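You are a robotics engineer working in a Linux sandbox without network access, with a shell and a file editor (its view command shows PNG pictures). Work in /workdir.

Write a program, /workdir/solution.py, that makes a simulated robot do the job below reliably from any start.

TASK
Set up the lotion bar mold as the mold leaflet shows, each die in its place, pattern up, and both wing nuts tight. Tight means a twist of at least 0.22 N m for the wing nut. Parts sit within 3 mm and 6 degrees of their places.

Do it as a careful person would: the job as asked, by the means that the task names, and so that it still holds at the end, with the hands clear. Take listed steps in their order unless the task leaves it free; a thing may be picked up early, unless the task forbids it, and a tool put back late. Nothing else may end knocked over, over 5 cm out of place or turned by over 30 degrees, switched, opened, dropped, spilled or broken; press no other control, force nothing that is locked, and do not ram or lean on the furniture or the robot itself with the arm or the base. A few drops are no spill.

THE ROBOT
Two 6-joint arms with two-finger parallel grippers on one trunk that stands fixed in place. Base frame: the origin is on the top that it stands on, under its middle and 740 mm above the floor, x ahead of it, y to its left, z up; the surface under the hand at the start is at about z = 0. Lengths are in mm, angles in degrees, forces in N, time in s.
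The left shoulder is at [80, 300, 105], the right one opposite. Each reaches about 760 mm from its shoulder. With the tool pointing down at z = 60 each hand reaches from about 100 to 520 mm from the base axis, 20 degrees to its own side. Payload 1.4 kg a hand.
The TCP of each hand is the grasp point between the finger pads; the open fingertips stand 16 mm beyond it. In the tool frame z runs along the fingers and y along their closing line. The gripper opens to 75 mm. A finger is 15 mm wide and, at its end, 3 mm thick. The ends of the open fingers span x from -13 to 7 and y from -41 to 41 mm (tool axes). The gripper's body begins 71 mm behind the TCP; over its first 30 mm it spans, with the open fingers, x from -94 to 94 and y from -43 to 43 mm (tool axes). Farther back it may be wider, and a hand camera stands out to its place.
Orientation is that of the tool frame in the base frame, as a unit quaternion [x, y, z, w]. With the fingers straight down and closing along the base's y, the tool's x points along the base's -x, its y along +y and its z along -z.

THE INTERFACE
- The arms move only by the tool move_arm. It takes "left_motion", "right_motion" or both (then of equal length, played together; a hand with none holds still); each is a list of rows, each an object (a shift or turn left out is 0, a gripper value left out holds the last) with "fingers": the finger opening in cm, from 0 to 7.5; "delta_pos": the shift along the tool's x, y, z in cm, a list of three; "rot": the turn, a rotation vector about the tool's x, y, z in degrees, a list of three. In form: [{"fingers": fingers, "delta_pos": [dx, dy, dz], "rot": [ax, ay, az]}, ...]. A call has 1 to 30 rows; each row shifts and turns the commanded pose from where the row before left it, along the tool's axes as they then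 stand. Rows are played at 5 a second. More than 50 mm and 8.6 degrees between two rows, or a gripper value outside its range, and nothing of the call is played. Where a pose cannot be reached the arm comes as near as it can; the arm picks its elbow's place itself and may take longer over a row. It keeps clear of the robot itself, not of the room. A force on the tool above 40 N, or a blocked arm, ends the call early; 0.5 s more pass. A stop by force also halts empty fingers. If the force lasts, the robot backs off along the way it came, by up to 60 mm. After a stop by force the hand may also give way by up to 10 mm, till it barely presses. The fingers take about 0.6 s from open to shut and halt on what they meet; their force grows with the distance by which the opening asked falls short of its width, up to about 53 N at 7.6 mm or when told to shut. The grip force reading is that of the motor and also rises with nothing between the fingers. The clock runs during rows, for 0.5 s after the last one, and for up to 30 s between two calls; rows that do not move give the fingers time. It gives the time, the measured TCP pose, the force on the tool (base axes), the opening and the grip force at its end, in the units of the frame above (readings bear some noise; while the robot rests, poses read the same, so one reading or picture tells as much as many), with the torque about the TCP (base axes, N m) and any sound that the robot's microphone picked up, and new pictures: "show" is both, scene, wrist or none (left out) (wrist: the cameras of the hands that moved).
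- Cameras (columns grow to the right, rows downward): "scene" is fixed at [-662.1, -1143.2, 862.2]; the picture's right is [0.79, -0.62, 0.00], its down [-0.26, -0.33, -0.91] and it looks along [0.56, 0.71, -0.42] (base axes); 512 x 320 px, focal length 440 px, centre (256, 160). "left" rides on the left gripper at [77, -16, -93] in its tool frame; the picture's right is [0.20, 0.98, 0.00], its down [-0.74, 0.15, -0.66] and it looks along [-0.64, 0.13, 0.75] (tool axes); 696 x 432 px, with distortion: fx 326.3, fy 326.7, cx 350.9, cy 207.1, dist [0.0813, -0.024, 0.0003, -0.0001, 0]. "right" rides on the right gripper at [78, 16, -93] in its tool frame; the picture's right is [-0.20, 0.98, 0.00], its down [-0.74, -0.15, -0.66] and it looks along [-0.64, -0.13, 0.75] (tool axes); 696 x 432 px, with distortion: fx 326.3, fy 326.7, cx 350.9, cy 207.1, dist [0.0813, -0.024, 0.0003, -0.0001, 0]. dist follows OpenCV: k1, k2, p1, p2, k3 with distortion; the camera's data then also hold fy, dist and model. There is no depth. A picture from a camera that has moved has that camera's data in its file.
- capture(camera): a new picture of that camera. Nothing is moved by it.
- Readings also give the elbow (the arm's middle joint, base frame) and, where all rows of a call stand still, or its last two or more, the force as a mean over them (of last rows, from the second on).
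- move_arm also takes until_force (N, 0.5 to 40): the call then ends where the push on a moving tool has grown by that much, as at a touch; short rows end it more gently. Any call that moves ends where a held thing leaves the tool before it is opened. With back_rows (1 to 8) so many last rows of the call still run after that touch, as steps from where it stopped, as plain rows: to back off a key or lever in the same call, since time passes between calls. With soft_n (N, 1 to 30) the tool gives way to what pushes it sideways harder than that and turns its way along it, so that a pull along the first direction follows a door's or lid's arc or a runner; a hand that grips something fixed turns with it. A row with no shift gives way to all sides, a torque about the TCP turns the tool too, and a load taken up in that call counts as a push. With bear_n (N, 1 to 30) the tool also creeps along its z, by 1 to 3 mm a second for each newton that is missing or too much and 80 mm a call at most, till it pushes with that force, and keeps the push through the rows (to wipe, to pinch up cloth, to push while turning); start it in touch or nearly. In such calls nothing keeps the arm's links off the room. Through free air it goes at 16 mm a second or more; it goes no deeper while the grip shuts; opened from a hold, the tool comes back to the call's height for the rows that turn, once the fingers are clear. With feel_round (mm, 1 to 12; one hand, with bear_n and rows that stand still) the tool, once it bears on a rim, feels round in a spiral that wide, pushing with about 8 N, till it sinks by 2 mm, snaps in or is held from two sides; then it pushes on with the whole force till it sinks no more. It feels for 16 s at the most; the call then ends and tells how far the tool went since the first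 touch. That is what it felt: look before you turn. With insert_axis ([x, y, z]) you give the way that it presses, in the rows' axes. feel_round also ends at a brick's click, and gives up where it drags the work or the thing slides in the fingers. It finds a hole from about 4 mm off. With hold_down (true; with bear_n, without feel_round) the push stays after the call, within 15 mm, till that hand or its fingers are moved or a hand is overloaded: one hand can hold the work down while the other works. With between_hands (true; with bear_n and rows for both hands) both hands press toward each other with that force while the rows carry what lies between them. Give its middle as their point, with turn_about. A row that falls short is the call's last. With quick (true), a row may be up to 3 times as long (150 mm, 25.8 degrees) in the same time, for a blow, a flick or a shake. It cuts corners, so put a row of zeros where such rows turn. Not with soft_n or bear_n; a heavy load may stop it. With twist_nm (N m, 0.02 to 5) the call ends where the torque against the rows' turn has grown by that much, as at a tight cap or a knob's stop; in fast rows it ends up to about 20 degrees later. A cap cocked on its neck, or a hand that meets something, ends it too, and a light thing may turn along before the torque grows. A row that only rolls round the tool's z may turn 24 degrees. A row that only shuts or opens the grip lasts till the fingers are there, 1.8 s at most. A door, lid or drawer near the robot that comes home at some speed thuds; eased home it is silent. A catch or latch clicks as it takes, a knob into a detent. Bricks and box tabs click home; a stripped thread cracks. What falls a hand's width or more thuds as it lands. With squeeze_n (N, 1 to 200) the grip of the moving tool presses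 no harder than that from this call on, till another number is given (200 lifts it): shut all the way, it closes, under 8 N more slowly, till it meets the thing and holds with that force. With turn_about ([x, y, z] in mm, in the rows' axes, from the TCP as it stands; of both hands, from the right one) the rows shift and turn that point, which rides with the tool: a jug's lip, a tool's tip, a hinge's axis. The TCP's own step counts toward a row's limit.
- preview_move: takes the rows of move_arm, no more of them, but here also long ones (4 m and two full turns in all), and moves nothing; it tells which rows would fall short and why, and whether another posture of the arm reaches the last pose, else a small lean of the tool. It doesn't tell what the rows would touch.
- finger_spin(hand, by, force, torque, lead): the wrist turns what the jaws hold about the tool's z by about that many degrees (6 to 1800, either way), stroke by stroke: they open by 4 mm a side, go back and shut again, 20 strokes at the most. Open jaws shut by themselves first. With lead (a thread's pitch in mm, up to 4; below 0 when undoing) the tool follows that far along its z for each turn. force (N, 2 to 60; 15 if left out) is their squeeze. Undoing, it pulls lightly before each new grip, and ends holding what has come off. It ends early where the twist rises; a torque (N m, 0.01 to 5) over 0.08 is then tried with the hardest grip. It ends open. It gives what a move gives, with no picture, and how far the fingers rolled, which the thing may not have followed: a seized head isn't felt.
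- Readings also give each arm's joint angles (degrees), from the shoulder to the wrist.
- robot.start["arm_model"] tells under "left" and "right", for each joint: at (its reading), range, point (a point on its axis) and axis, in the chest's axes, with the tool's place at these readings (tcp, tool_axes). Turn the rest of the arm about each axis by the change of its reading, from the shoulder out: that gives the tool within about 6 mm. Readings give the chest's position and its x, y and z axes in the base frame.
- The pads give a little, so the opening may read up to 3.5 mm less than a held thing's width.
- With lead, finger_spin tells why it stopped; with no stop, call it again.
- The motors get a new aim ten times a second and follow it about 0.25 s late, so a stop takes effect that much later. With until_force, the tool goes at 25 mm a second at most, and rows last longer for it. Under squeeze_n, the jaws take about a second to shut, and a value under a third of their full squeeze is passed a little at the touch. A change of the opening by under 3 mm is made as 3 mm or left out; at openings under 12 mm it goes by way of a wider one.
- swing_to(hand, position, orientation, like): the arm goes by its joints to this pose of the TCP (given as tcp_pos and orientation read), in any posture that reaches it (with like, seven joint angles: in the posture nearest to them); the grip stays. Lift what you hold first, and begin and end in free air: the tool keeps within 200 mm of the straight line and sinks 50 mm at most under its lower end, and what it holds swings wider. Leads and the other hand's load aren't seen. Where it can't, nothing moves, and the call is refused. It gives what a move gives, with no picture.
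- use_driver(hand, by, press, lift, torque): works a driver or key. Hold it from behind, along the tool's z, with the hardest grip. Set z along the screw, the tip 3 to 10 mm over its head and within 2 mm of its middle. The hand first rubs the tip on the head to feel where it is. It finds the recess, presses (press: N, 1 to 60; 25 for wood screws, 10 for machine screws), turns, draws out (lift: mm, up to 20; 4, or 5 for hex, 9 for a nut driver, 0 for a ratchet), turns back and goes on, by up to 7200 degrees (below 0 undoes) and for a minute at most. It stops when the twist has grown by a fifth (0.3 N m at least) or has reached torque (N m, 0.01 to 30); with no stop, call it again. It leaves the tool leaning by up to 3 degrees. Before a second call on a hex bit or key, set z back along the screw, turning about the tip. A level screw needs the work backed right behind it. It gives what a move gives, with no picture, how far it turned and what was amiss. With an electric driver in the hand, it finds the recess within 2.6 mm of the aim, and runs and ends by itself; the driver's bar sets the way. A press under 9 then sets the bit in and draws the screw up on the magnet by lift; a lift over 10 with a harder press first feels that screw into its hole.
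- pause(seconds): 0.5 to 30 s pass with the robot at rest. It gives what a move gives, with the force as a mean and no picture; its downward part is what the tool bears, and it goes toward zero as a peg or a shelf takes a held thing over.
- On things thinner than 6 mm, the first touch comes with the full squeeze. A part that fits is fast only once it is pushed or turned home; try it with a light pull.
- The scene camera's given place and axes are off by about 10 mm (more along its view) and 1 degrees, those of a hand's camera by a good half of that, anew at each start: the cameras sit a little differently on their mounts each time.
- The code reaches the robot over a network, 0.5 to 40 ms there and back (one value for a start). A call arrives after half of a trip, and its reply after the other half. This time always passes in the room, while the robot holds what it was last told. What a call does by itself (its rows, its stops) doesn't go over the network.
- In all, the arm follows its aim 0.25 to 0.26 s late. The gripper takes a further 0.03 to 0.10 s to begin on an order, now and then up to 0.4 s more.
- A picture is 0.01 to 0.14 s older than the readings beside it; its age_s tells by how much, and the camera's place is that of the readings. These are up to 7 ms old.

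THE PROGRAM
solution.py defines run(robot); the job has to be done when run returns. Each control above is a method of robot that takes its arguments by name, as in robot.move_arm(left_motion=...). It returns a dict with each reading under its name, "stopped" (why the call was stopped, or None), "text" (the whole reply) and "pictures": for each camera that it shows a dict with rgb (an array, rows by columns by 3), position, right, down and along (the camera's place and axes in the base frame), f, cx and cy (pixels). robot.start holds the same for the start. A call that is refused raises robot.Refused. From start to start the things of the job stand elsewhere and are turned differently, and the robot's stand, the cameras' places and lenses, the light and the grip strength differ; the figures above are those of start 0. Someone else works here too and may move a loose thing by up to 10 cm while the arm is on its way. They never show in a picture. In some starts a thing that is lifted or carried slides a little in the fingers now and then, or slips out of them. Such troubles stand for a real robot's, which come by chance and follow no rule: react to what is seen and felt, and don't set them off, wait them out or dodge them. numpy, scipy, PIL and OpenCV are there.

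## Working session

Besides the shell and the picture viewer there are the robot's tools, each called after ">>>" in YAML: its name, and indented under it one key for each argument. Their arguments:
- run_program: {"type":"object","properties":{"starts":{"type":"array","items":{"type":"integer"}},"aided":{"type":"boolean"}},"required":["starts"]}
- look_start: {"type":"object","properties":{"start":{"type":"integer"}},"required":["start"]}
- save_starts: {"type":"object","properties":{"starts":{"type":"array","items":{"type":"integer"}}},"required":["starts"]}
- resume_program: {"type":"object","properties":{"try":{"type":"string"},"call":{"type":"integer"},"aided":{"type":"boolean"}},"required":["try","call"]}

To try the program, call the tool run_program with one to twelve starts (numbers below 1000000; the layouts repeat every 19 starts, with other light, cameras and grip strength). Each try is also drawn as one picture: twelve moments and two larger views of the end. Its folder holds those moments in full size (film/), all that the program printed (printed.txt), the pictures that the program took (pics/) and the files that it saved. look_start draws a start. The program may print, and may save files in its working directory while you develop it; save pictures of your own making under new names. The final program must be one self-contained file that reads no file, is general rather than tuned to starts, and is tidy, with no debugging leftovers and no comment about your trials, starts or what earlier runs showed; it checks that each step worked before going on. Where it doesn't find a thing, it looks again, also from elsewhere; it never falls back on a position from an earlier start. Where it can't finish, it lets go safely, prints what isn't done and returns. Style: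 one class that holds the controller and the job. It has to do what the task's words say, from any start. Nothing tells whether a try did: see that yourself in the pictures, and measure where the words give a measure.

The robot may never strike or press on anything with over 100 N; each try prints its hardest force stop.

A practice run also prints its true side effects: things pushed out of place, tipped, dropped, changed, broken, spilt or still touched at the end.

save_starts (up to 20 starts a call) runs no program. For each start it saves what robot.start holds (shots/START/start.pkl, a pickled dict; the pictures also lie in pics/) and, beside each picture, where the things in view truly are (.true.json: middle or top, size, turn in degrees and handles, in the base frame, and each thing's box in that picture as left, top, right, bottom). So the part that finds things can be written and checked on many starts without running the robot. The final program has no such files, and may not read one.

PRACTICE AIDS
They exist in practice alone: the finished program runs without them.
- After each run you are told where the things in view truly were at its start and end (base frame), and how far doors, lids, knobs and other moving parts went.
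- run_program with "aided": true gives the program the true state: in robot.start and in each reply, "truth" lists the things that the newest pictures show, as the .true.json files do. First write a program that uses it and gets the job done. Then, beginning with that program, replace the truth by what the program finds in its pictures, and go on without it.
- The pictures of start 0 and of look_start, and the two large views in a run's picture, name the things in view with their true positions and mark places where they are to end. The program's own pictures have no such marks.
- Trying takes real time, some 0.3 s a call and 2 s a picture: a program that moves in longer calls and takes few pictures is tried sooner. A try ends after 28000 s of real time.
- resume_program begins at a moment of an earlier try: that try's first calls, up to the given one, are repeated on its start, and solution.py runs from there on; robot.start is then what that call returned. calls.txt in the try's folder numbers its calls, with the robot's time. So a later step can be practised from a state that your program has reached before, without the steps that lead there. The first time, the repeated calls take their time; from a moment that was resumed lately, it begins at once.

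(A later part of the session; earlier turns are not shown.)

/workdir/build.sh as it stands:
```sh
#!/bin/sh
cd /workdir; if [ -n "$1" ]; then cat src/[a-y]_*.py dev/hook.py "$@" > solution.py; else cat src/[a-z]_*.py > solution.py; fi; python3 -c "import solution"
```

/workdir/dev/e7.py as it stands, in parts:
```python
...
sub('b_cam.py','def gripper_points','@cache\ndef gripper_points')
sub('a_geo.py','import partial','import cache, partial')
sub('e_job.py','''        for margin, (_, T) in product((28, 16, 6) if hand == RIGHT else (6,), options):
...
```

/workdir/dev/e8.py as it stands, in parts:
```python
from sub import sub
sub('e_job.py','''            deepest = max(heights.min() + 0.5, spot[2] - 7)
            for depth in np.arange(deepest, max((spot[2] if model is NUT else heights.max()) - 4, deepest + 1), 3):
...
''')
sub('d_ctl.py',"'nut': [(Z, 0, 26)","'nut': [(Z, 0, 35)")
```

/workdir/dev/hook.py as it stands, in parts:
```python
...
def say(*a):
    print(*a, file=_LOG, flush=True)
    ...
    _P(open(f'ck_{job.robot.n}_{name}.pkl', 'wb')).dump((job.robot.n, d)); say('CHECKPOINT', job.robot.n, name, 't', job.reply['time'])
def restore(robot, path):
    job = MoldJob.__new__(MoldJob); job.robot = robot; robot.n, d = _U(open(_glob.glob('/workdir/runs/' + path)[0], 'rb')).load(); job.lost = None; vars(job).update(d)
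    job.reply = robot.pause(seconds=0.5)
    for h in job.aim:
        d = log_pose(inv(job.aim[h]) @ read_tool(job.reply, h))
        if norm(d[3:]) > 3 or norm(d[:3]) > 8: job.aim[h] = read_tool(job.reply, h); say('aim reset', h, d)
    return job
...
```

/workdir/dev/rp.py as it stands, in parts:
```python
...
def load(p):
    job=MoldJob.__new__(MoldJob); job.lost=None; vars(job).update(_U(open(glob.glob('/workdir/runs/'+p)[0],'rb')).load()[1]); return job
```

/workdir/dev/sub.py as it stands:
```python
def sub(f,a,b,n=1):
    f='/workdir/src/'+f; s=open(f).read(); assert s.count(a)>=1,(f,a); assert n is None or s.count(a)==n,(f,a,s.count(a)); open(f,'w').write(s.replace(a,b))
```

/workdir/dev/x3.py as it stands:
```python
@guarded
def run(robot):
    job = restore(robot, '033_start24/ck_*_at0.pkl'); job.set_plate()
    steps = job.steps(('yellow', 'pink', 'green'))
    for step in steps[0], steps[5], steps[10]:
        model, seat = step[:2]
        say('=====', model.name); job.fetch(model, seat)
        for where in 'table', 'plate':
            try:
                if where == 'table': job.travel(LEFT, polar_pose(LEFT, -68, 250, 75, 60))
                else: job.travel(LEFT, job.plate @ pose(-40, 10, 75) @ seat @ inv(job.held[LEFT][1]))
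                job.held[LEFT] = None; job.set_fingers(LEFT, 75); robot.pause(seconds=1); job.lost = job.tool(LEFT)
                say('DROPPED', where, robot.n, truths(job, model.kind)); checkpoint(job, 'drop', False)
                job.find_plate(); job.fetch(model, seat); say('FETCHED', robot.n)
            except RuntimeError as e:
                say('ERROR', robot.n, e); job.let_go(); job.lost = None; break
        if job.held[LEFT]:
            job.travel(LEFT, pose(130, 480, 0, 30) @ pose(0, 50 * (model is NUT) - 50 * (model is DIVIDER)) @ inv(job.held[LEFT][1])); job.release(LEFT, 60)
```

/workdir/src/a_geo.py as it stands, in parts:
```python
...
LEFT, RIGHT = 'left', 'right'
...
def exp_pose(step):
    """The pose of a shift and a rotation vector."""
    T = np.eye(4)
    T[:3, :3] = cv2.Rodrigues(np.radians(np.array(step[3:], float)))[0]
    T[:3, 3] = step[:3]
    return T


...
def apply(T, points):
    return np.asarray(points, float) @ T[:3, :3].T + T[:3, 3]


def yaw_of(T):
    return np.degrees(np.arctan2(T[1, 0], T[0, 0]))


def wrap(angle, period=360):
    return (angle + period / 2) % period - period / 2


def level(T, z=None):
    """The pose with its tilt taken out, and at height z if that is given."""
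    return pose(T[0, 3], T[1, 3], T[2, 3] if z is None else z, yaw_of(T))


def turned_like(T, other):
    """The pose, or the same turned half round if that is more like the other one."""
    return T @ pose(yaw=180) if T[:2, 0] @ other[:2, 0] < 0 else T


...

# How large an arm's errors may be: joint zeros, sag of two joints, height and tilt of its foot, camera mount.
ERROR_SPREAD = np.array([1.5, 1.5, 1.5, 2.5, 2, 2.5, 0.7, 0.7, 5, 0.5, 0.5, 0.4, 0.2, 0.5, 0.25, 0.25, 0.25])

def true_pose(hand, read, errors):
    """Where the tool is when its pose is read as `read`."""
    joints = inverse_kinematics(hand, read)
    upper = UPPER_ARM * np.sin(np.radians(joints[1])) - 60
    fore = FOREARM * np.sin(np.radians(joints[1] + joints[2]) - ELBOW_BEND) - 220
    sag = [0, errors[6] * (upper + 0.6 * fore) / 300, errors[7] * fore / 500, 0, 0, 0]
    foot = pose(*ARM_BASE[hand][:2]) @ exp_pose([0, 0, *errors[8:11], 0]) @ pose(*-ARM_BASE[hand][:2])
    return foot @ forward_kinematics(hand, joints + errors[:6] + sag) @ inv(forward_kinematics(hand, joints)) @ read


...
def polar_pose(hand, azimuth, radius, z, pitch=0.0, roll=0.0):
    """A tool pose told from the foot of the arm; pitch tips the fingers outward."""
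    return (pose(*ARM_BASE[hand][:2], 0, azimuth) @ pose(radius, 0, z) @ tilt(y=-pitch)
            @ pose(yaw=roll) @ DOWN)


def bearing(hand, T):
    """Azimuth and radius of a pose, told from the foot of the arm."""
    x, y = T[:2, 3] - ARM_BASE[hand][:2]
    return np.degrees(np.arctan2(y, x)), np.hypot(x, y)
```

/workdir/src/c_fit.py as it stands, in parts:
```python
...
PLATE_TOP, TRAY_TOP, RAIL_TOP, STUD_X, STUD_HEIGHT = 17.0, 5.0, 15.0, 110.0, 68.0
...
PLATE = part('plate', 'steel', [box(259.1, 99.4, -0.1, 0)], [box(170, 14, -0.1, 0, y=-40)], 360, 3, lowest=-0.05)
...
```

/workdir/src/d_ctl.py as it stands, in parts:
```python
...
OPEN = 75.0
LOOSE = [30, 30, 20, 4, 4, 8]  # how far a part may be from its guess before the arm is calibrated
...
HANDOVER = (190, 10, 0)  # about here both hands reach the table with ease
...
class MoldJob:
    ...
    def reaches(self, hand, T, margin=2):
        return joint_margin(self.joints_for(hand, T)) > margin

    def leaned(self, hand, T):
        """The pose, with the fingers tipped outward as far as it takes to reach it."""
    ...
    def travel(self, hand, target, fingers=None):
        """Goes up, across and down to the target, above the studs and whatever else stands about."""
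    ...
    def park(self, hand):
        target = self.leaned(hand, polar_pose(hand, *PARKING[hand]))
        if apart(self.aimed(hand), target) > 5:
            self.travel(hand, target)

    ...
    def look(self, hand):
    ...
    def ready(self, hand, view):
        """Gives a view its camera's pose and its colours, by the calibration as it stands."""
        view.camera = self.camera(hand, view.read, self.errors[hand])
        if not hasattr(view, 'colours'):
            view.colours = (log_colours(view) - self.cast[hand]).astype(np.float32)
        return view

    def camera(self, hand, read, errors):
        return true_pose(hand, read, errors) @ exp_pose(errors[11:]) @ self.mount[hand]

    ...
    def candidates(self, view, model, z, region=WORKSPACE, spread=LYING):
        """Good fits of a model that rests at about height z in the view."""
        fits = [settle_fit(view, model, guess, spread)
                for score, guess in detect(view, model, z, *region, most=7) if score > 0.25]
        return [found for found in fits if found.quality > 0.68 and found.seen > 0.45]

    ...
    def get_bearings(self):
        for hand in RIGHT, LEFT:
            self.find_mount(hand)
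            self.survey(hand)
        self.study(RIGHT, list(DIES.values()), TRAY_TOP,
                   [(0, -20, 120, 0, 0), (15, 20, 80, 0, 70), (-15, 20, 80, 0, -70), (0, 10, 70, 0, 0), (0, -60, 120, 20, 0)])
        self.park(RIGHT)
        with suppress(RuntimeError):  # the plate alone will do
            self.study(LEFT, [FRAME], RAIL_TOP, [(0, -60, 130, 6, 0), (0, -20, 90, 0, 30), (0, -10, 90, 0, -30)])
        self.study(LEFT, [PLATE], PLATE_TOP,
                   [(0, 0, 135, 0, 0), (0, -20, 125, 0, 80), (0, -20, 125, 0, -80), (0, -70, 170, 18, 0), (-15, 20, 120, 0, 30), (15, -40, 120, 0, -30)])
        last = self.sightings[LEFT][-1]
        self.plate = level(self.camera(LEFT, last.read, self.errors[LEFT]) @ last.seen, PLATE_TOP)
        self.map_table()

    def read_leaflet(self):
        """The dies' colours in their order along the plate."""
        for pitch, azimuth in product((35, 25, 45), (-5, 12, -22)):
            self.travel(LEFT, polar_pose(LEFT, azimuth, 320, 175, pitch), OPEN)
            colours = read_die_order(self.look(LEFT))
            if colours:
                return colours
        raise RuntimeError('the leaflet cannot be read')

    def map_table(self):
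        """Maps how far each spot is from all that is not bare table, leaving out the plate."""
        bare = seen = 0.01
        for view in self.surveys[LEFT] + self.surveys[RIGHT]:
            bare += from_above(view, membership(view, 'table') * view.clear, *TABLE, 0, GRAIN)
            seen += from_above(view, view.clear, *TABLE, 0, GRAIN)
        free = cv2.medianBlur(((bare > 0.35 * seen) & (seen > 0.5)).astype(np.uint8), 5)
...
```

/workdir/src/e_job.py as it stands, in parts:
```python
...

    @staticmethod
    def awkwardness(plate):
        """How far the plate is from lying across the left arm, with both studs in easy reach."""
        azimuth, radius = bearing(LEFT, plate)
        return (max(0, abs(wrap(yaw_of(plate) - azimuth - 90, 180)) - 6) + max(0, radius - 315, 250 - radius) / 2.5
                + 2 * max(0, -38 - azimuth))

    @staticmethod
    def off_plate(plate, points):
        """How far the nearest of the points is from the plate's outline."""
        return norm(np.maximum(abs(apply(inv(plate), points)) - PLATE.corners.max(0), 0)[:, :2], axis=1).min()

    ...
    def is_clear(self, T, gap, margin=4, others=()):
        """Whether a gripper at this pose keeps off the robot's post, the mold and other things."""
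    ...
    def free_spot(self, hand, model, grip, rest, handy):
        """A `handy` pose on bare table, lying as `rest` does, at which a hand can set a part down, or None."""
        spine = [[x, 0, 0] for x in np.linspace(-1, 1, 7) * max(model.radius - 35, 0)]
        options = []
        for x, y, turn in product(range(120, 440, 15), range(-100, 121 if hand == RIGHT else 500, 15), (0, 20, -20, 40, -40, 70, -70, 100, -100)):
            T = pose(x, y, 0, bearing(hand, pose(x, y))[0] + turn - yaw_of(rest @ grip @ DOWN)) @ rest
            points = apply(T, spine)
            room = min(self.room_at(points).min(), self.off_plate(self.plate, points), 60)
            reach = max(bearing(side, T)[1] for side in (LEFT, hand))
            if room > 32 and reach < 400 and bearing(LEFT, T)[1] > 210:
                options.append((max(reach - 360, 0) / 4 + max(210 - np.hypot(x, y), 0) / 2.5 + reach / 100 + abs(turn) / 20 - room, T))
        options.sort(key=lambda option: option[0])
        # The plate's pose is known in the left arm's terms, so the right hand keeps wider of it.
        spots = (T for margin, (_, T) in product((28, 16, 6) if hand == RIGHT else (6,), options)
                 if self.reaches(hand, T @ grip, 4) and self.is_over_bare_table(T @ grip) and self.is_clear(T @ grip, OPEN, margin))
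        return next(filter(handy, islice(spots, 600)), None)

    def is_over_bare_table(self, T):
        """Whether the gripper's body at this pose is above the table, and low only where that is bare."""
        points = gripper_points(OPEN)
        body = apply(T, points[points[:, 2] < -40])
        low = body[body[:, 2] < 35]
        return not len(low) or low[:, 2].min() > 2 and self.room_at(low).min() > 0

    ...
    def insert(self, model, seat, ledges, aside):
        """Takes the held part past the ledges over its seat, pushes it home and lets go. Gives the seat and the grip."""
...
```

```bash
cd /workdir && cat src/b_cam.py src/c_fit.py
```

```text
# ---------------------------------------------------------------- pictures

# The outline of a finger in the tool frame, with y counted from its inner face.
FINGER_OUTLINE = np.array([[7.4, 22.48, -48], [7.13, 7.56, -11.67], [7.04, 2.73, 16.12],
                           [5.7, 0.19, 16.57], [-6.75, -0.36, 13.73], [-29.7, 0.9, -12.5]])
FINGER_WAIST = [[7.2, 7.6, -11.7], [7.2, 0, -11.7], [-29, 0, -11.7], [-22, 5, -11.7]]
FINGER_SOLIDS = [np.array(FINGER_WAIST + [[7.1, 0, 16.6], [7.1, 2.8, 16.2], [-7, 0, 14]]),
                 np.array(FINGER_WAIST + [[7.4, 24, -51], [7.4, 24, -65], [7.4, 0, -65], [-80, 0, -68], [-45, 1, -30]])]
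GRIPPER_BODY = np.array(list(product([7], [-50, 50], [-55, -95])))


@cache
def gripper_points(gap):
    """Points all over the fingers and the underside of the gripper, whose far side hangs lower, in the tool frame."""
    fingers = np.vstack([np.linspace(a, b, 12) for solid in FINGER_SOLIDS for a, b in combinations(solid, 2)]) + [0, gap / 2, 0]
    body = [(x, y, -71 if x > -60 else -45) for x, y in product(np.linspace(-100, 94, 26), np.linspace(-48, 48, 13))]
    return np.vstack([fingers, fingers * [1, -1, 1], body])


def project(view, points):
    """Pixels of points that are given in the camera's frame."""
    return points[..., :2] / np.maximum(points[..., 2:], 1) * view.focal + view.centre


def sample(image, pixels):
    flat = pixels.reshape(len(pixels), -1, 2).astype(np.float32)
    values = cv2.remap(image, flat[..., 0], flat[..., 1], cv2.INTER_LINEAR, borderMode=cv2.BORDER_CONSTANT)
    return values.reshape(pixels.shape[:-1] + image.shape[2:])


def paint(image, pixels, value=1):
    """Fills the convex hull of some pixels."""
    corners = np.round(np.clip(pixels, -1e5, 1e5) * 16).astype(np.int32)
    cv2.fillConvexPoly(image, cv2.convexHull(corners), value, shift=4)


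def develop(picture):
    """A picture without its distortion, in linear light."""
    focal = np.array([picture['f'], picture['fy']])
    centre = np.array([picture['cx'], picture['cy']]) - 0.5
    K = np.array([[focal[0], 0, centre[0]], [0, focal[1], centre[1]], [0, 0, 1]])
    rows, columns = picture['rgb'].shape[:2]
    maps = cv2.initUndistortRectifyMap(K, np.array(picture['dist'], float), None, K, (columns, rows), cv2.CV_32FC1)
    light = ((picture['rgb'] / 255) ** 2.2).astype(np.float32)
    light = np.maximum(cv2.GaussianBlur(cv2.remap(light, *maps, cv2.INTER_CUBIC), (0, 0), 0.7), 0)
    inside = (maps[0] > 3) & (maps[0] < columns - 4) & (maps[1] > 3) & (maps[1] < rows - 4)
    return SimpleNamespace(focal=focal, centre=centre, light=light, clear=inside.astype(np.float32), members={})


def mask_gripper(view, mount, gap):
    """Strikes the fingers and the gripper's body from the usable pixels."""
    covered = np.zeros(view.clear.shape, np.uint8)
    solids = [(solid + [0, gap / 2, 0]) * [1, side, 1] for solid in FINGER_SOLIDS for side in (-1, 1)]
    for solid in solids + [GRIPPER_BODY]:
        paint(covered, project(view, apply(inv(mount), solid)))
    view.clear *= 1 - cv2.dilate(covered, np.ones((7, 7)))


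def find_edges(view, pixels, normals, reach, member=None, plain=None):
    """Looks along the normals for the edge that leads out of the pixels of `member`.

    Any other edge counts by `plain`. Gives the distance to each edge and a weight, which is 0 where there is none.
    """
    steps = np.arange(-reach - 3, reach + 3.1, 0.5)
    line = pixels[:, None] + steps[:, None] * normals[:, None]
    along = normals[:, None, ::-1] * [-1.2, 1.2]
    light = sum(sample(view.light, line + k * along) for k in (-1, 0, 1)) / 3
    slope = np.zeros(line.shape[:2])
    slope[:, 1:-1] = norm(light[:, 2:] - light[:, :-2], axis=2)
    contrast = slope / (norm(light, axis=2) + 0.01)
    peak = (slope >= np.roll(slope, 1, 1)) & (slope > np.roll(slope, -1, 1)) & (abs(steps) <= reach)
    score = peak * (contrast > 0.05) * np.minimum(contrast / 0.15, 1) * (sample(view.clear, line) > 0.99)
    if member is not None:
        share = sum(sample(member, line + k * along) for k in (-1, 0, 1)) / 3
        drop = sum(np.roll(share, k, 1) - np.roll(share, -k, 1) for k in (3, 4, 5)) / 3
        score *= np.maximum(plain[:, None], drop * (drop > 0.25) * (plain[:, None] < 0.7))
    best = (score * np.exp(-(steps / reach) ** 2)).argmax(1).clip(1, len(steps) - 2)
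    rows = np.arange(len(pixels))
    before, top, after = (slope[rows, best + k] for k in (-1, 0, 1))
    fine = 0.25 * (before - after) / np.minimum(before - 2 * top + after, -1e-9)
    return steps[best] + fine.clip(-0.5, 0.5), score[rows, best]


def image_motion(view, T, points, directions):
    """Pixels and edge normals of model points, and how a small move of the model shifts them."""
    seen = apply(T, points)
    pixels = project(view, seen)
    normals = project(view, apply(T, points + 0.1 * directions[0])) - pixels
    normals = normals[:, ::-1] * [-1, 1] / (norm(normals, axis=1, keepdims=True) + 1e-12)
    outward = project(view, apply(T, points + 0.1 * directions[1])) - pixels
    normals *= np.sign((normals * outward).sum(1, keepdims=True))
    scaled = normals * view.focal
    gradient = np.c_[scaled, -(scaled * seen[:, :2]).sum(1) / seen[:, 2]] / seen[:, 2:] @ T[:3, :3]
    return pixels, normals, np.c_[gradient, np.radians(np.cross(points, gradient))]


def fit_mount(view, nominal, gap):
    """The camera's true pose in the tool frame, from the outline of the open fingers."""
    points, tangents = [], []
    for side in (-1, 1):
        corners = (FINGER_OUTLINE + [0, gap / 2, 0]) * [1, side, 1]
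        for a, b, count in zip(corners, corners[1:], (16, 12, 2, 6, 14)):
            points += [a + t * (b - a) for t in np.linspace(0, 1, count + 2)[1:-1]]
            tangents += [side * (b - a) / norm(b - a)] * count
    points, tangents = np.array(points), np.array(tangents)
    directions = np.array([tangents, np.cross(tangents, nominal[:3, 3] - points) / 100])
    normals = image_motion(view, inv(nominal), points, directions)[1]
    shade = np.log(cv2.GaussianBlur(view.light.max(2), (0, 0), 1) + 0.002)
    shifts = np.array(list(product(range(-14, 15), range(-14, 15), range(-24, 25, 2))), float)
    pixels = project(view, apply(inv(nominal), points) + shifts[:, None])
    step = (sample(shade, pixels + 3 * normals) - sample(shade, pixels - 3 * normals)).clip(-0.8, 0.8).mean(1)
    T = exp_pose([*shifts[step.argmax()], 0, 0, 0]) @ inv(nominal)
    stiffness = np.diag(1 / np.array([5, 4, 6, 0.5, 0.5, 0.5]) ** 2)
    for reach in (6, 4, 3, 3, 2, 2, 2):
        pixels, normals, J = image_motion(view, T, points, directions)
        offset, weight = find_edges(view, pixels, normals, reach)
        weight *= sample(shade, pixels + 3 * normals) > sample(shade, pixels - 3 * normals)
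        weight /= (1 + (offset / (0.2 * reach)) ** 2) * 0.4 ** 2
        T = T @ exp_pose(np.linalg.solve(J.T * weight @ J + stiffness,
                                         J.T @ (weight * offset) - stiffness @ log_pose(nominal @ T)))
    return inv(T), np.mean((weight > 0) & (abs(offset) < 0.7))


def read_tool(reply, hand):
    """The tool's pose as the motors tell it."""
    T = np.eye(4)
    T[:3, :3] = Rotation.from_quat(reply[hand + '_orientation']).as_matrix()
    T[:3, 3] = reply[hand + '_tcp_pos']
    return T


def read_camera(picture):
    """The camera's pose as the motors tell it."""
    T = np.eye(4)
    T[:3, :3] = Rotation.from_matrix(np.c_[picture['right'], picture['down'], picture['along']]).as_matrix()
    T[:3, 3] = picture['position']
    return T

# ---------------------------------------------------------------- the parts

def prism(polygon, low, high, axes=(0, 1, 2), taper=1.0):
    """A convex polygon (counter-clockwise) drawn out from low to high, where it is smaller by `taper`."""
    polygon = np.array(polygon, float)
    bottom, top = (np.c_[polygon * k, np.full(len(polygon), z)] for z, k in ((low, 1), (high, taper)))
    sides = np.cross(np.roll(bottom, -1, 0) - bottom, top - bottom)
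    normals = np.vstack([sides, [0, 0, -1], [0, 0, 1]])
    offsets = np.r_[(sides * bottom).sum(1), -low, high]
    edges = np.concatenate([np.stack(ends, 1) for ends in
                            ((bottom, np.roll(bottom, 1, 0)), (top, np.roll(top, 1, 0)), (bottom, top))])
    return SimpleNamespace(corners=np.vstack([bottom, top])[:, axes], normals=normals[:, axes],
                           offsets=offsets, edges=edges[..., axes])


def box(length, width, low, high, x=0.0, y=0.0):
    return prism(np.array([[-1, -1], [1, -1], [1, 1], [-1, 1]]) * [length / 2, width / 2] + [x, y], low, high)


def cylinder(radius, low, high, x=0.0, taper=1.0):
    turn = np.arange(16) * np.pi / 8
    return prism(np.c_[np.cos(turn), np.sin(turn)] * radius * 1.013 + [x, 0], low, high, taper=taper)


def part(name, colour, solids, holes=(), period=180, spacing=2.0, face=None, lowest=-1.0):
    """A model of solids less holes, which looks the same again after a turn by `period`.

    It holds points along its edges; `rim` marks those round its top face. Below `lowest` its holder may hide it.
    """
    points, tangents = [], []
    for a, b in np.concatenate([solid.edges for solid in [*solids, *holes]]):
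        count = max(1, round(norm(b - a) / spacing))
        points += [a + (k + 0.5) / count * (b - a) for k in range(count)]
        tangents += [(b - a) / norm(b - a)] * count
    points, tangents = np.array(points), np.array(tangents)
    corners = np.vstack([solid.corners for solid in solids])
    height = corners[:, 2].max()

    def material(spots):
        solid, hole = (np.any([(spots @ s.normals.T < s.offsets).all(1) for s in group], axis=0) for group in (solids, holes))
        return solid & ~hole

    aside, below = 0.15 * np.cross(tangents, [0, 0, 1]), points - [0, 0, 0.05]
    rim = (abs(points[:, 2] - (face or height)) < 0.01) & (material(below + aside) != material(below - aside))
    return SimpleNamespace(name=name, kind=name.split()[-1], colour=colour, solids=solids, holes=holes, period=period, points=points,
                           tangents=tangents, rim=rim, corners=corners, height=height, lowest=lowest, middle=np.array([0, 0, height / 2]),
                           radius=norm(corners[:, :2], axis=1).max())


# The plate's origin is the middle of its top face; its label lies toward -y. All other origins are underneath.
PLATE_TOP, TRAY_TOP, RAIL_TOP, STUD_X, STUD_HEIGHT = 17.0, 5.0, 15.0, 110.0, 68.0
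DIE_HEIGHT, BOSS_HEIGHT, GROOVE_DEPTH, GROOVE_Y = 14.0, 5.0, 6.0, 23.5
BOSS_X, SLOT_X = (-56.4, 0.0, 56.4), (-84.6, -28.2, 28.2, 84.6)
PLATE = part('plate', 'steel', [box(259.1, 99.4, -0.1, 0)], [box(170, 14, -0.1, 0, y=-40)], 360, 3, lowest=-0.05)
PLATE_OUTLINE = part('plate', 'steel or label', PLATE.solids, spacing=3, lowest=-0.05)
STUDS = part('studs', 'steel', [cylinder(4, 0, STUD_HEIGHT, x) for x in (-STUD_X, STUD_X)])
DIES = {colour: part(colour + ' die', colour, [box(48, 34, 0, DIE_HEIGHT)]) for colour in ('yellow', 'pink', 'green')}
WALL = part('wall', 'ivory', [box(186.3, 11, 0, 46)], [box(7.2, 4, 0, 46, x, 3.5) for x in SLOT_X], 360, lowest=4)
DIVIDER = part('divider', 'blue', [box(42.8, 5.9, 0, 40)], spacing=1.2, lowest=8)
FRAME = part('frame', 'black', [box(250, 58, 0, 8)],
             [box(50.3, 36, 0, 8, x) for x in BOSS_X] + [cylinder(4.8, 0, 8, x) for x in (-STUD_X, STUD_X)],
             spacing=3, lowest=7.9)
FRAME_OUTLINE = part('frame', 'black', FRAME.solids, spacing=3, lowest=FRAME.lowest)
WING = np.array([[7, 2.5], [17, 7], [20.5, 18.5], [18, 20.6], [12, 20.3], [7.2, 12.4]])
NUT = part('wing nut', 'yellow',
           [cylinder(9.55, 0, 12.1, taper=0.82)] + [prism(wing, -1.85, 1.85, (0, 2, 1)) for wing in (WING, WING[::-1] * [-1, 1])],
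           [cylinder(4.35, 0, 12.1)], face=12.1)


def altered(thing, **changes):
    return SimpleNamespace(**{**vars(thing), **changes})


def top_face(model):
    """The model with only the edges round its top face, which show even when it sits between other parts."""
    return altered(model, **{key: vars(model)[key][model.rim] for key in ('points', 'tangents', 'rim')})


def covers(model, eye, points, within=np.inf):
    """Which of the sight lines from the eye through the points meet the model, within so many times their length."""
    def span(solid):
        slope = (points - eye) @ solid.normals.T + 1e-12
        reach = (solid.offsets - solid.normals @ eye) / slope
        return np.where(slope < 0, reach, -np.inf).max(1), np.where(slope > 0, reach, np.inf).min(1)

    gaps = [span(hole) for hole in model.holes]
    hit = np.zeros(len(points), bool)
    for start, end in map(span, model.solids):
        hit |= (end > start) & (start < within) & ~np.any([(a < start + 1e-6) & (b > end - 1e-6) for a, b in gaps], axis=0)
    return hit


def outline(model, eye, with_rim=False):
    """Points of the model's silhouette, their directions along it and out of it, and which are only rim."""
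    aside = np.cross(model.tangents, model.points - eye)
    aside /= norm(aside, axis=1, keepdims=True) + 1e-9
    outward = covers(model, eye, model.points - 0.15 * aside).astype(int) - covers(model, eye, model.points + 0.15 * aside)
    keep = ((outward != 0) | (model.rim & with_rim)) & (model.points[:, 2] > model.lowest)
    aside[outward < 0] *= -1
    return model.points[keep], np.array([model.tangents[keep], aside[keep]]), outward[keep] == 0


# ---------------------------------------------------------------- finding the parts

def ramp(values, zero, one):
    return np.clip((values - zero) / (one - zero), 0, 1)


def log_colours(view):
    """Logarithms of red over green, of blue over green and of green."""
    logs = np.log(cv2.GaussianBlur(view.light, (0, 0), 0.8) + 0.001)
    return np.dstack([logs[..., 0] - logs[..., 1], logs[..., 2] - logs[..., 1], logs[..., 1]])


def table_colour(views):
    """The commonest dull green, by which the camera's colour cast is taken out."""
    colours = np.vstack([log_colours(view)[view.clear > 0] for view in views])
    counts, reds, blues = np.histogram2d(*colours[:, :2].T, 50, [[-0.85, -0.25], [-0.45, 0.15]])
    blurred = cv2.GaussianBlur(counts, (0, 0), 2)
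    blurred *= (blues[None, 1:] - reds[1:, None] > 0) * (blues[None, 1:] + reds[1:, None] < -0.3)
    red, blue = np.unravel_index(blurred.argmax(), counts.shape)
    return np.median(colours[norm(colours[:, :2] - [reds[red], blues[blue]], axis=1) < 0.1], axis=0)


def membership(view, colour):
    """For each pixel, from 0 to 1, whether it has this colour."""
    if colour in view.members:
        return view.members[colour]
    red, blue, shade = np.moveaxis(view.colours, 2, 0)
    pale = ramp(red - blue, 0.9, 0.65) * ramp(shade, -1.9, -1.4)
    if colour == 'steel':
        member = pale * ramp(red - blue, 0, 0.09) * ramp(red, 0.25, 0.38)
    elif colour == 'steel or label':
        member = np.maximum(pale * ramp(red - blue, 0.05, 0.16) * ramp(red, 0.2, 0.34),
                            cv2.dilate(ramp(blue - red, 0.12, 0.3), np.ones((3, 3))))
    elif colour == 'ivory':
        member = pale * ramp(red - blue, 0.12, 0.27) * ramp(red, 0.2, 0.34)
    elif colour == 'table':
        member = ramp(np.hypot(red, blue), 0.24, 0.16)
    elif colour == 'black':
        member = ramp(shade, -1.1, -1.9)
    elif colour == 'blue':
        member = ramp(blue - red, 0.35, 0.95)
    elif colour == 'green':
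        member = ramp(blue, -0.2, -0.6) * ramp(red, 0.4, 0.2)
    elif colour == 'pink':
        member = ramp(red, 0.7, 1.05) * ramp(blue, -0.1, 0.1)
    else:
        member = ramp(red - blue, 0.8, 1.7) * ramp(blue, -0.1, -0.4) * ramp(red, 0.2, 0.4)
    return view.members.setdefault(colour, member.astype(np.float32))


def without(view, things, margin=4):
    """The view with some things, given as (model, pose), struck from its usable pixels."""
    covered = np.zeros(view.clear.shape, np.uint8)
    for model, T in things:
        for solid in model.solids:
            corners = apply(inv(view.camera) @ T, solid.corners)
            if corners[:, 2].max() > 1:
                paint(covered, project(view, corners))
    covered = cv2.dilate(covered, np.ones((2 * margin + 1, 2 * margin + 1)))
    return altered(view, clear=view.clear * (1 - covered))


def fit(view, model, guess, spread, reaches, start=None, colourless=0.0, axes=np.eye(4), around=()):
    """Moves a model from a guessed pose onto its edges in the view.

    The guess is trusted within `spread` along and about `axes`, a pose in the model's frame. Edges where its colour
    does not end count by `colourless`. Things `around` it, as (model, pose), may hide it. `quality` is the share
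    of edge points that match, and `across` is that share for the edges that run along the y of the axes.
    """
    member = membership(view, model.colour)
    scaled = adjoint(inv(axes)) / np.array(spread, float)[:, None]
    stiffness = scaled.T @ scaled
    T = guess if start is None else start
    for reach in reaches:
        seen = inv(view.camera) @ T
        points, directions, crease = outline(model, inv(seen)[:3, 3], reach <= 4)
        pixels, normals, J = image_motion(view, seen, points, directions)
        usable = (sample(view.clear, pixels) > 0.99) & (apply(seen, points)[:, 2] > 10) if len(points) else []
        for other, place in around if len(points) else ():
            usable &= ~covers(other, (inv(place) @ view.camera)[:3, 3], apply(inv(place) @ T, points), 1.01)
        if np.sum(usable) < 6:
            return SimpleNamespace(pose=guess, quality=0.0, across=0.0, hits=0, usable=0, seen=0.0, information=np.zeros((6, 6)))
        J = J[usable]
        offset, strength = find_edges(view, pixels[usable], normals[usable], reach, member, np.where(crease[usable], 0.7, colourless))
        pull = stiffness @ log_pose(inv(guess) @ T)
        step, slack = np.zeros(6), 0.2 * norm(J[:, :3], axis=1)  # the pixels that 0.2 mm make
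        for scale in (0.5, 0.25, 0.15):
            weight = strength / (1 + ((offset - J @ step) / (slack + scale * reach)) ** 2)
            information = J.T * weight @ J
            step = np.linalg.solve(information + stiffness, J.T @ (weight * offset) - pull)
        T = T @ exp_pose(step)
    miss = offset - J @ step
    matched = (strength > 0) & (abs(miss) < 0.7 + slack)
    across = matched[abs(directions[0][usable] @ axes[:3, 1]) > 0.9]
    return SimpleNamespace(pose=T, quality=matched.mean(), across=across.mean() if len(across) > 3 else 1.0, hits=matched.sum(), usable=len(matched), seen=np.mean(usable),
                           information=information, dbg=(pixels[usable] + normals[usable] * offset[:, None] * (strength > 0)[:, None], strength, miss), dbg2=(points[usable], directions[0][usable], J))


def from_above(view, image, low, high, z, grain):
    """An image of the view laid out on the plane at height z; rows go with y and columns with x."""
    x, y = (np.arange(a, b, grain) for a, b in zip(low, high))
    plane = np.dstack([*np.meshgrid(x, y), np.full((len(y), len(x)), z)])
    return sample(image, project(view, apply(inv(view.camera), plane)))


def stencil(model, T, eye, z, grain, half):
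    """The model's silhouette as it falls on the plane at height z, about the model's own place."""
    image = np.zeros((2 * half + 1, 2 * half + 1), np.float32)
    for solids, value in ((model.solids, 1), (model.holes if model.height < 10 else (), 0)):
        for solid in solids:
            rays = apply(T, solid.corners if value else solid.corners * [1, 1, 0.5]) - eye
            spots = eye[:2] + rays[:, :2] * (z - eye[2]) / rays[:, 2:]
            paint(image, (spots - T[:2, 3]) / grain + half, value)
    return image


def detect(view, model, z, low, high, most=1):
    """Rough poses (score, pose) of a model that stands at height z between the corners low and high."""
    model = PLATE_OUTLINE if model is PLATE else model
    grain = 1.0 if model.radius < 40 else 2.5
    half = int((model.radius + 0.8 * model.height + 10) / grain)
    plane, eye = z + model.height / 2, view.camera[:3, 3]
    low, high = np.array(low) - half * grain, np.array(high) + half * grain
    evidence = from_above(view, (2 * membership(view, model.colour) - 1) * view.clear, low, high, plane, grain)
    size = int(model.radius / grain) | 1
    found, untried = [], np.ones(evidence[half:-half, half:-half].shape, np.uint8)
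    for _ in range(most):
        near, around = (cv2.blur(np.maximum(evidence, 0), (k * size, k * size))[half:-half, half:-half] for k in (1, 3))
        density = (near - around) * untried
        if density.max() < 0.04:
            break
        spot = np.array(np.unravel_index(density.argmax(), density.shape))
        cv2.circle(untried, spot[::-1].tolist(), size, 0, -1)
        step = np.clip(500 / model.radius, 4, 15)
        yaws, window = np.arange(0, 180, step), int(model.radius / grain)
        for _ in range(2):
            a = np.maximum(spot - window, 0)
            area = evidence[a[0]:spot[0] + window + 2 * half + 1, a[1]:spot[1] + window + 2 * half + 1]
            place, results = low + (spot[::-1] + half) * grain, []
            for yaw in yaws:
                inside = stencil(model, pose(*place, z, yaw), eye, plane, grain, half)
                ring = cv2.dilate(inside, np.ones((7, 7))) - inside
                pattern = inside / inside.sum() - ring / ring.sum()
                _, score, _, at = cv2.minMaxLoc(cv2.matchTemplate(area, pattern, cv2.TM_CCORR))
                results.append((score / 2, yaw, a + at[::-1], inside))
            score, yaw, spot, inside = max(results, key=lambda result: result[0])
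            yaws, window = yaw + np.linspace(-step, step, 7), 8
        found.append((score, pose(*(low + (spot[::-1] + half) * grain), z, yaw)))
        taken = evidence[spot[0]:spot[0] + 2 * half + 1, spot[1]:spot[1] + 2 * half + 1]
        taken[(cv2.dilate(inside, np.ones((7, 7))) > 0) & (taken > 0)] = 0
    return found


def settle_fit(view, model, guess, spread):
    """Fits a model from a rough guess; of a plate or wall it also tells which way round it is."""
    near = np.clip(14 * view.focal[0] / norm(guess[:3, 3] - view.camera[:3, 3]), 8, 24)
    rough = fit(view, PLATE_OUTLINE if model is PLATE else model, guess, spread, [near, near * 0.7, near * 0.4, 4])
    ways = [pose()] if model.period == 180 else [pose(), pose(yaw=180)]
    fits = [fit(view, model, guess @ way, spread, [4, 3, 2], start=rough.pose @ way) for way in ways]
    return max(fits, key=lambda result: slot_contrast(view, result.pose) if model is WALL else result.quality)


def slot_contrast(view, T):
    """How much darker a wall's top is at its slots than beside them."""
    spots = np.array([[[x + dx, 3, WALL.height] for dx in (0, -6.5 * np.sign(x))] for x in SLOT_X])
    pixels = project(view, apply(inv(view.camera) @ T, spots))
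    shade = sample(view.colours[..., 2], pixels)
    return ((shade[:, 1] - shade[:, 0]).clip(-0.5, 0.5) * (sample(view.clear, pixels).min(1) > 0.99)).sum()


def shows_pocket(view, T):
    """Whether the upper face of a die at T is its underside, which is plain but for a pocket."""
    x, y = np.meshgrid(np.arange(-20, 20.1, 0.5), np.arange(-13.5, 13.6, 0.5))
    pixels = project(view, apply(inv(view.camera) @ T @ pose(z=DIE_HEIGHT), np.dstack([x, y, 0 * x])))
    edges = np.hypot(*np.gradient(sample(view.colours[..., 2], pixels))) * (sample(view.clear, pixels) > 0.99)
    outside = np.maximum(abs(x) - 10.5, abs(y) - 6.5)
    rim, around = np.percentile(cv2.dilate(edges, np.ones((7, 7)))[outside == 0], 25), np.percentile(edges[outside > 3], 95)
    say('   pocket', [0, rim / (around + 0.005)])
    return rim > 2.5 * (around + 0.005)


def blobs_on_table(view, colour):
    """The places of the patches of a colour that are as large as a small part."""
    mask = cv2.morphologyEx((membership(view, colour) * view.clear > 0.7).astype(np.uint8), cv2.MORPH_CLOSE, np.ones((5, 5)))
    stats, centres = cv2.connectedComponentsWithStats(mask)[2:]
    rays = np.c_[(centres - view.centre) / view.focal, np.ones(len(centres))] @ view.camera[:3, :3].T
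    depths = (TRAY_TOP - view.camera[2, 3]) / np.minimum(rays[:, 2], -0.01)
    places, areas = view.camera[:2, 3] + depths[:, None] * rays[:, :2], stats[:, 4] * depths ** 2 / view.focal.prod()
    return [pose(*place) for place, area in zip(places[1:], areas[1:])
            if 120 < area < 4000 and (place > WORKSPACE[0]).all() and (place < WORKSPACE[1]).all()]


def locate(views, model, place):
    """The pose of a small part that lies anyhow near a place, or None.

    Random poses are bred till one fills the patches of its colour in all views; then its edges are fitted.
    """
    random, count = np.random.default_rng(0), 4000
    points = 0.96 * (model.points[random.permutation(len(model.points))[:64]] - model.middle)
    images = [cv2.GaussianBlur(membership(view, model.colour) * view.clear + 0.55 * (1 - view.clear), (0, 0), 1) for view in views]
    turns, middles = Rotation.random(count, random), place[:3, 3] + random.uniform([-40, -40, 0], [40, 40, 70], (count, 3))
    for spread in np.geomspace(12, 0.4, 20):
        bodies = middles[:, None] + points @ turns.as_matrix().transpose(0, 2, 1)
        score = ramp(bodies[..., 2].min(1), -8, -3)
        for view, image in zip(views, images):
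            pixels = project(view, apply(inv(view.camera), bodies))
            spots = pixels - pixels.mean(1, keepdims=True)
            score = score * sample(image, pixels).mean(1) ** 3 * abs(np.linalg.det(spots.transpose(0, 2, 1) @ spots)) ** 0.5
        parents = np.repeat(np.argsort(-score)[:count // 20], 20)
        noise = random.normal(size=(count, 6)) * random.random((count, 1)) * spread
        noise[0] = 0
        turns, middles = Rotation.from_rotvec(3 * noise[:, 3:], degrees=True) * turns[parents], middles[parents] + noise[:, :3]
    rough = exp_pose([*middles[0], *turns[0].as_rotvec(degrees=True)])
    results = []
    for T in [rough @ tilt(y=turn) @ pose(*-model.middle) for turn in ((0, 90) if model is DIVIDER else (0,))]:
        for reaches in [6, 4], [4, 3], [3, 2]:
            fits = [fit(view, altered(model, lowest=-1), T, [1.5, 1.5, 1.5, 4, 4, 4], reaches, colourless=0.3) for view in views]
            total = sum(fitted.information for fitted in fits) + 0.05 * np.eye(6)
            T = T @ exp_pose(np.linalg.solve(total, sum(fitted.information @ log_pose(inv(T) @ fitted.pose) for fitted in fits)))
        results.append((sum(fitted.hits for fitted in fits) / max(60, sum(fitted.usable for fitted in fits)), T))
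    say('   locate', [round(result[0], 2) for result in results], middles[0], rough[2, :3])
    quality, T = max(results, key=lambda result: result[0])
    return T if quality > 0.6 else None


def read_die_order(view):
    """The dies' colours from left to right in the leaflet's drawing from above, or None if that is not in view."""
    def blobs(colour):
        mask = (membership(view, colour) * view.clear > 0.4).astype(np.uint8)
        stats, centres = cv2.connectedComponentsWithStats(cv2.morphologyEx(mask, cv2.MORPH_CLOSE, np.ones((3, 3))))[2:]
        rays = np.c_[(centres - view.centre) / view.focal, np.ones(len(centres))] @ view.camera[:3, :3].T
        beyond = (rays[:, 0] > 0) & (view.camera[2, 3] + rays[:, 2] / rays[:, 0] * (WORKSPACE[1][0] - view.camera[0, 3]) > 30)
        return [SimpleNamespace(colour=colour, pixel=centre, size=area ** 0.5, leftward=ray[1] / ray[0])
                for centre, area, ray, far in zip(centres[1:], stats[1:, 4], rays[1:], beyond[1:]) if far and area > 15]

    orders = set()
    for trio in product(*map(blobs, DIES)):
        left, middle, right = sorted(trio, key=lambda blob: -blob.leftward)
        pitch = (right.pixel - left.pixel) / 2
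        if (norm(left.pixel + pitch - middle.pixel) > 0.2 * norm(pitch)
                or not all(0.58 < blob.size / norm(pitch) < 1 for blob in trio)):
            continue
        # The black clamp frame is drawn along both sides of the row.
        across = np.outer(np.linspace(-0.55, 0.55, 23), pitch[::-1] * [-1, 1])
        shade = sample(view.colours[..., 2], np.array([blob.pixel + across for blob in trio]))
        paper = np.percentile(sample(view.colours[..., 2], middle.pixel + 4 * across), 90)
        say('   trio', left.colour, middle.colour, right.colour, norm(pitch), [blob.size / norm(pitch) for blob in trio], paper - shade[:, :8].min(1), paper - shade[:, -8:].min(1))
        if max(shade[:, :8].min(1).max(), shade[:, -8:].min(1).max()) < paper - 2.1:
            orders.add((left.colour, middle.colour, right.colour))
    return orders.pop() if len(orders) == 1 else None
```

```bash
cd /workdir && cat dev/o1.py dev/rp.py dev/sub.py dev/lg.sh; ls runs | tail -30; du -sh runs; df -h /workdir | tail -1
```

```text
from rp import *
import rp,re; rp.say=lambda *a:None
for run in runs('033'):
    S=snaps(run); ref=load(run+'/ck_*_at0.pkl'); out=[]
    for s in S:
        if s[1]!=RIGHT or s[2]['plate'] is not None: continue
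        s[2]['errors']=ref.errors; s[2]['cast']=ref.cast
        job,h,v=replay(run,s)
        for f in job.candidates(v,PLATE,PLATE_TOP):
            P=turned_like(level(f.pose),ref.plate); out.append((round(f.quality,2),round(f.seen,2),*(apply(ref.plate@inv(P),HANDOVER)-HANDOVER)[:2].round()))
    t=open(f'../runs/{run}/dev.txt').read()
    m=re.findall(r'set down n \d+ pos \[([^\]]*)\][^\n]*\n +spot \w+ die [^\]]*\] \[([^\]]*)\]',t)
    print(run,ref.plate[:2,3].round(),[tuple(map(float,o)) for o in out],'handover',[(np.array(b.split(),float)-np.array(a.split(),float))[:2].round().tolist() for a,b in m])
import glob,os
os.chdir('/workdir/dev')
exec(''.join(open(f).read() for f in sorted(glob.glob('/workdir/src/[a-y]_*.py')))+open('hook.py').read())
from dv import *
def snaps(run):
    out=[]
    with open(f'/workdir/runs/{run}/snap.pk','rb') as f:
        while True:
            try: out.append(_U(f).load())
            except EOFError: return out
_L={}
def replay(run,s):
    n,h,d=s
    if run not in _L: _L.clear(); _L[run]={x['n']:x for x in logs(run) if x['call']=='capture'}
    job=MoldJob.__new__(MoldJob); vars(job).update(d); job.held=dict(job.held); job.lost=None; rep=dec(_L[run][n])
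    job.robot=SimpleNamespace(capture=lambda camera:rep,n=n,truth=rep.get('truth',[])); return job,h,job.look(h)
def show(v,fits=(),sc=1,models=(),g=.42):
    im=cv2.resize((255*np.clip(v.light,0,1)**g).astype(np.uint8),None,fx=sc,fy=sc,interpolation=cv2.INTER_CUBIC)
    def dot(a,c):
        x,y=np.round((a+.5)*sc-.5).astype(int)
        if x>=0 and y>=0: im[y:y+2,x:x+2]=c
    for m,T in models:
        S=inv(v.camera)@T
        for a in project(v,apply(S,outline(m,inv(S)[:3,3])[0])): dot(a,(255,0,255))
    for f in fits:
        if hasattr(f,'dbg'):
            for a,s,e in zip(*f.dbg): dot(a,(0,0,255) if s<=0 else (0,255,0) if abs(e)<.5 else (255,255,0) if abs(e)<1 else (255,0,0))
    return im
def crop(im,v,T,sc,w,h,at=(0,0,0)):
    u=(project(v,apply(inv(v.camera)@T,at))*sc).astype(int); return cv2.copyMakeBorder(im,h,h,w,w,0)[u[1]:u[1]+2*h,u[0]:u[0]+2*w]
FITS=[]
_fit=fit
def fit(*a,**k):
    r=_fit(*a,**k); FITS.append(r); return r
def load(p):
    job=MoldJob.__new__(MoldJob); job.lost=None; vars(job).update(_U(open(glob.glob('/workdir/runs/'+p)[0],'rb')).load()[1]); return job
def sub(f,a,b,n=1):
    f='/workdir/src/'+f; s=open(f).read(); assert s.count(a)>=1,(f,a); assert n is None or s.count(a)==n,(f,a,s.count(a)); open(f,'w').write(s.replace(a,b))
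#!/bin/sh
# condensed log
grep -v "^   held\|^   plate\|^at part\|^gripped\|spot\|^set down\|  miss\|^CHECKPOINT.*got" "$@" | sed 's/np.float64//g; s/\(\.[0-9][0-9]\)[0-9]*/\1/g' | cut -c1-130
015_start19
016_start19
017_start20
018_start20
019_start20
020_start20
021_start20
022_start20
023_start20
024_start20
025_start20
026_start20
027_start20
028_start20
029_start20
030_start20
031_start19
032_start19
032_start21
032_start22
032_start23
033_start19
033_start21
033_start22
033_start23
033_start24
033_start25
033_start26
033_start27
034_start24
3.5G	runs
/dev/vda        252G  5.5G   76G   7% /
```

```bash
cd /workdir && cp -r src src_bak7 && cd dev && cat > /tmp/ed.py <<'EOF'
import sys; sys.path.insert(0,'/workdir/dev')
from sub import sub
sub('a_geo.py','''# How large an arm's errors may be: joint zeros, sag of two joints, height and tilt of its foot, camera mount.
ERROR_SPREAD = np.array([1.5, 1.5, 1.5, 2.5, 2, 2.5, 0.7, 0.7, 5, 0.5, 0.5, 0.4, 0.2, 0.5, 0.25, 0.25, 0.25])''',
'''# How large an arm's errors may be: joint zeros, sag of two joints, place and tilt of its foot, camera mount.
ERROR_SPREAD = np.array([1.5, 1.5, 1.5, 2.5, 2, 2.5, 0.7, 0.7, 0.1, 0.1, 5, 0.5, 0.5, 0.4, 0.2, 0.5, 0.25, 0.25, 0.25])''')
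sub('a_geo.py','exp_pose([0, 0, *errors[8:11], 0])','exp_pose([*errors[8:13], 0])')
sub('d_ctl.py','exp_pose(errors[11:])','exp_pose(errors[13:])')
sub('d_ctl.py','''        self.plate = level(self.camera(LEFT, last.read, self.errors[LEFT]) @ last.seen, PLATE_TOP)
        self.map_table()
''','''        self.plate = level(self.camera(LEFT, last.read, self.errors[LEFT]) @ last.seen, PLATE_TOP)
        self.match_arms()
        self.map_table()

    def match_arms(self):
        """Shifts the right arm's foot so that the arms agree on where things between them are."""
        self.park(LEFT)
        for turn, pitch in (0, 14), (-8, 24), (8, 8):
            self.travel(RIGHT, self.leaned(RIGHT, polar_pose(RIGHT, bearing(RIGHT, self.plate)[0] + turn, 350, 170, pitch)))
            for fitted in self.candidates(self.look(RIGHT), PLATE, PLATE_TOP, spread=LOOSE):
                shift = apply(self.plate @ inv(turned_like(level(fitted.pose), self.plate)), HANDOVER) - HANDOVER
                say('MATCH', turn, fitted.quality, fitted.seen, shift)
                if norm(shift[:2]) < 50:
                    self.errors[RIGHT][8:10] += shift[:2]
                    self.surveys[RIGHT] = [self.ready(RIGHT, view) for view in self.surveys[RIGHT]]
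                    return self.park(RIGHT)
        raise RuntimeError('the right hand does not find the plate')
''')
sub('e_job.py','''        # The plate's pose is known in the left arm's terms, so the right hand keeps wider of it.
        spots = (T for margin, (_, T) in product((28, 16, 6) if hand == RIGHT else (6,), options)
                 if self.reaches(hand, T @ grip, 4) and self.is_over_bare_table(T @ grip) and self.is_clear(T @ grip, OPEN, margin))
''','''        spots = (T for _, T in options
                 if self.reaches(hand, T @ grip, 4) and self.is_over_bare_table(T @ grip) and self.is_clear(T @ grip, OPEN, 12))
''')
sub('e_job.py','if room > 32 and reach < 400 and bearing(LEFT, T)[1] > 210:','if room > 32 and reach < 400 and bearing(LEFT, T)[1] > 210 and np.hypot(x, y) > 155:')
EOF
python3 /tmp/ed.py
python3 - <<'EOF'
import re
s=open('/workdir/dev/hook.py').read()
s=s.replace("job.lost = None; vars(job).update(d)\n","job.lost = None; vars(job).update(d); upgrade(job)\n")
s=s.replace("def restore(","def upgrade(job):\n    job.errors = {h: e if len(e) == 19 else np.insert(e, 8, [0, 0]) for h, e in job.errors.items()}\ndef restore(")
open('/workdir/dev/hook.py','w').write(s)
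s=open('/workdir/dev/rp.py').read()
s=s.replace("job.held=dict(job.held); job.lost=None;","job.held=dict(job.held); job.lost=None; upgrade(job);").replace(".load()[1]); return job",".load()[1]); upgrade(job); return job")
open('/workdir/dev/rp.py','w').write(s)
EOF
cd /workdir; grep -h "^found\|^planned" runs/033_*/dev.txt | cut -c1-90 | head -40; for r in runs/033_*; do grep -m3 "^set down" $r/dev.txt | cut -c1-60; done
```

```text
planned [309.86 135.36  17.  ] 30.227113980815666 20.390767368327893
found [313.84 140.87  17.05] 26.436770008575163 25.48016612047323
planned [297.64 218.47  17.  ] 61.57341129693801 3.4902301198455348
found [309.45 209.97  16.96] 59.39696462499363 4.756482208306764
planned [339.65 158.16  17.  ] 136.1055660499696 67.00044030567426
found [345.4  155.11  16.38] 136.62757994065134 69.57182845768413
planned [297.47 137.79  17.  ] 110.48882333847679 48.82467776070544
found [311.87 123.51  16.42] 114.52752341625136 53.54724528927275
planned [398.71 133.4   17.  ] 70.36105576330267 25.53755364484393
found [400.4  130.31  17.75] 71.203538266794 27.842373191653046
planned [379.51 143.49  17.  ] 57.95245027633442 16.313326937023636
found [377.29 135.87  17.11] 59.54749586212401 16.893038710916517
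planned [365.14 144.25  17.  ] 67.52786431068219 11.035415597958695
found [369.2  143.49  16.93] 64.65019512399235 12.623644145556932
planned [305.92 165.66  17.  ] 47.84670892168654 7.507453563263425
found [308.91 169.98  16.9 ] 47.274607263749544 9.144276130464533
planned [326.45 160.69  17.  ] 57.86091480315722 0.0
found [325.56 160.1   16.97] 56.84777569048881 0.0
planned [321.1 173.3  17. ] -128.51341038477898 6.628892110277604
found [326.64 177.99  16.43] -129.22134681190008 8.633950391768451
planned [273.25 169.6   17.  ] 42.910553081410036 9.660539296451493
found [277.54 169.25  17.03] 41.23988953871504 11.752854996406612
planned [307.76 159.84  17.  ] 56.73377127448613 0.0
found [305.19 156.1   17.25] 55.7155738915802 0.0
planned [336.82 156.98  17.  ] -113.90474338333459 0.0
found [337.2  155.11  17.14] -112.51418295906838 0.0
planned [259.27 176.64  17.  ] -126.50161664214198 6.253347134613852
found [309.64 157.65  17.04] -96.5853220160595 17.108314904126814
planned [334.62 157.7   17.  ] -109.82407977132205 1.5671470154386213
found [334.37 156.87  17.21] -107.92734196847954 3.6222192802221684
set down n 113 pos [210.03  34.81  19.96] lag [ 0.   -0.25 -
set down n 180 pos [210.6   33.13  19.29] lag [ 1.28 -0.03 -
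set down n 241 pos [209.67  34.45  20.44] lag [ 0.3   0.09 -
set down n 153 pos [210.94   7.73  25.51] lag [-0.77  0.23 -
set down n 222 pos [209.13   7.16  18.95] lag [-1.12  1.48 -
set down n 288 pos [209.63   7.12  18.73] lag [ 0.03  1.02 -
set down n 112 pos [209.56 -26.09  19.46] lag [ 0.16 -0.28 -
set down n 186 pos [208.81   7.16  19.86] lag [-0.03  0.34 -
set down n 280 pos [210.18   3.78  20.76] lag [-0.59  0.25 -
set down n 102 pos [211.43  -8.29  21.1 ] lag [-0.21 -0.63 -
set down n 159 pos [209.38 -11.37  17.91] lag [ 0.12 -0.27  
set down n 218 pos [210.06  -8.86  19.13] lag [ 0.09  0.21 -
set down n 87 pos [148.57 -21.99  19.75] lag [-0.74  0.92 -0
set down n 147 pos [150.17 -25.34  18.29] lag [-0.06 -0.42 -
set down n 209 pos [149.46 -23.31  19.56] lag [-0.76  0.15 -
set down n 132 pos [209.42 -25.28  19.98] lag [ 0.57 -0.31 -
set down n 223 pos [211.33  -9.67  19.93] lag [ 0.24 -0.2  -
set down n 285 pos [211.02 -24.29  19.22] lag [ 0.17  0.28 -
set down n 97 pos [209.47  -8.56  18.83] lag [-0.04  0.5   0
set down n 169 pos [209.57   0.19  33.34] lag [  3.41  -1.97
set down n 231 pos [211.66   0.25  30.64] lag [  4.13  -3.86
set down n 112 pos [210.22 -23.31  20.46] lag [-1.06  0.11 -
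set down n 171 pos [209.53  -9.29  18.99] lag [ 0.25  0.06 -
set down n 233 pos [208.57 -24.82  19.19] lag [ 0.83  0.73 -
```

```bash
cd /workdir/dev && cat > /tmp/ed.py <<'EOF'
import sys; sys.path.insert(0,'/workdir/dev')
from sub import sub
sub('e_job.py','''    @staticmethod
    def awkwardness(plate):
        """How far the plate is from lying across the left arm, with both studs in easy reach."""
        azimuth, radius = bearing(LEFT, plate)
        return (max(0, abs(wrap(yaw_of(plate) - azimuth - 90, 180)) - 6) + max(0, radius - 315, 250 - radius) / 2.5
                + 2 * max(0, -38 - azimuth))
''','''    def awkwardness(self, plate):
        """How far the plate is from lying across the left arm, in its easy reach and out of the right arm's way."""
        azimuth, radius = bearing(LEFT, plate)
        return (max(0, abs(wrap(yaw_of(plate) - azimuth - 90, 180)) - 6) + max(0, radius - 315, 250 - radius) / 2.5
                + 2 * max(0, -38 - azimuth) + max(0, 55 - self.off_plate(plate, [HANDOVER])) / 3)
''')
EOF
python3 /tmp/ed.py; sed -i "s/job = restore(robot, '033_start24\/ck_\*_at0.pkl'); job.set_plate()/job = restore(robot, '033_start24\/ck_*_at0.pkl'); job.match_arms(); job.set_plate()/" x3.py; cd ..; ./build.sh dev/x3.py
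```

```text
(no output)
```

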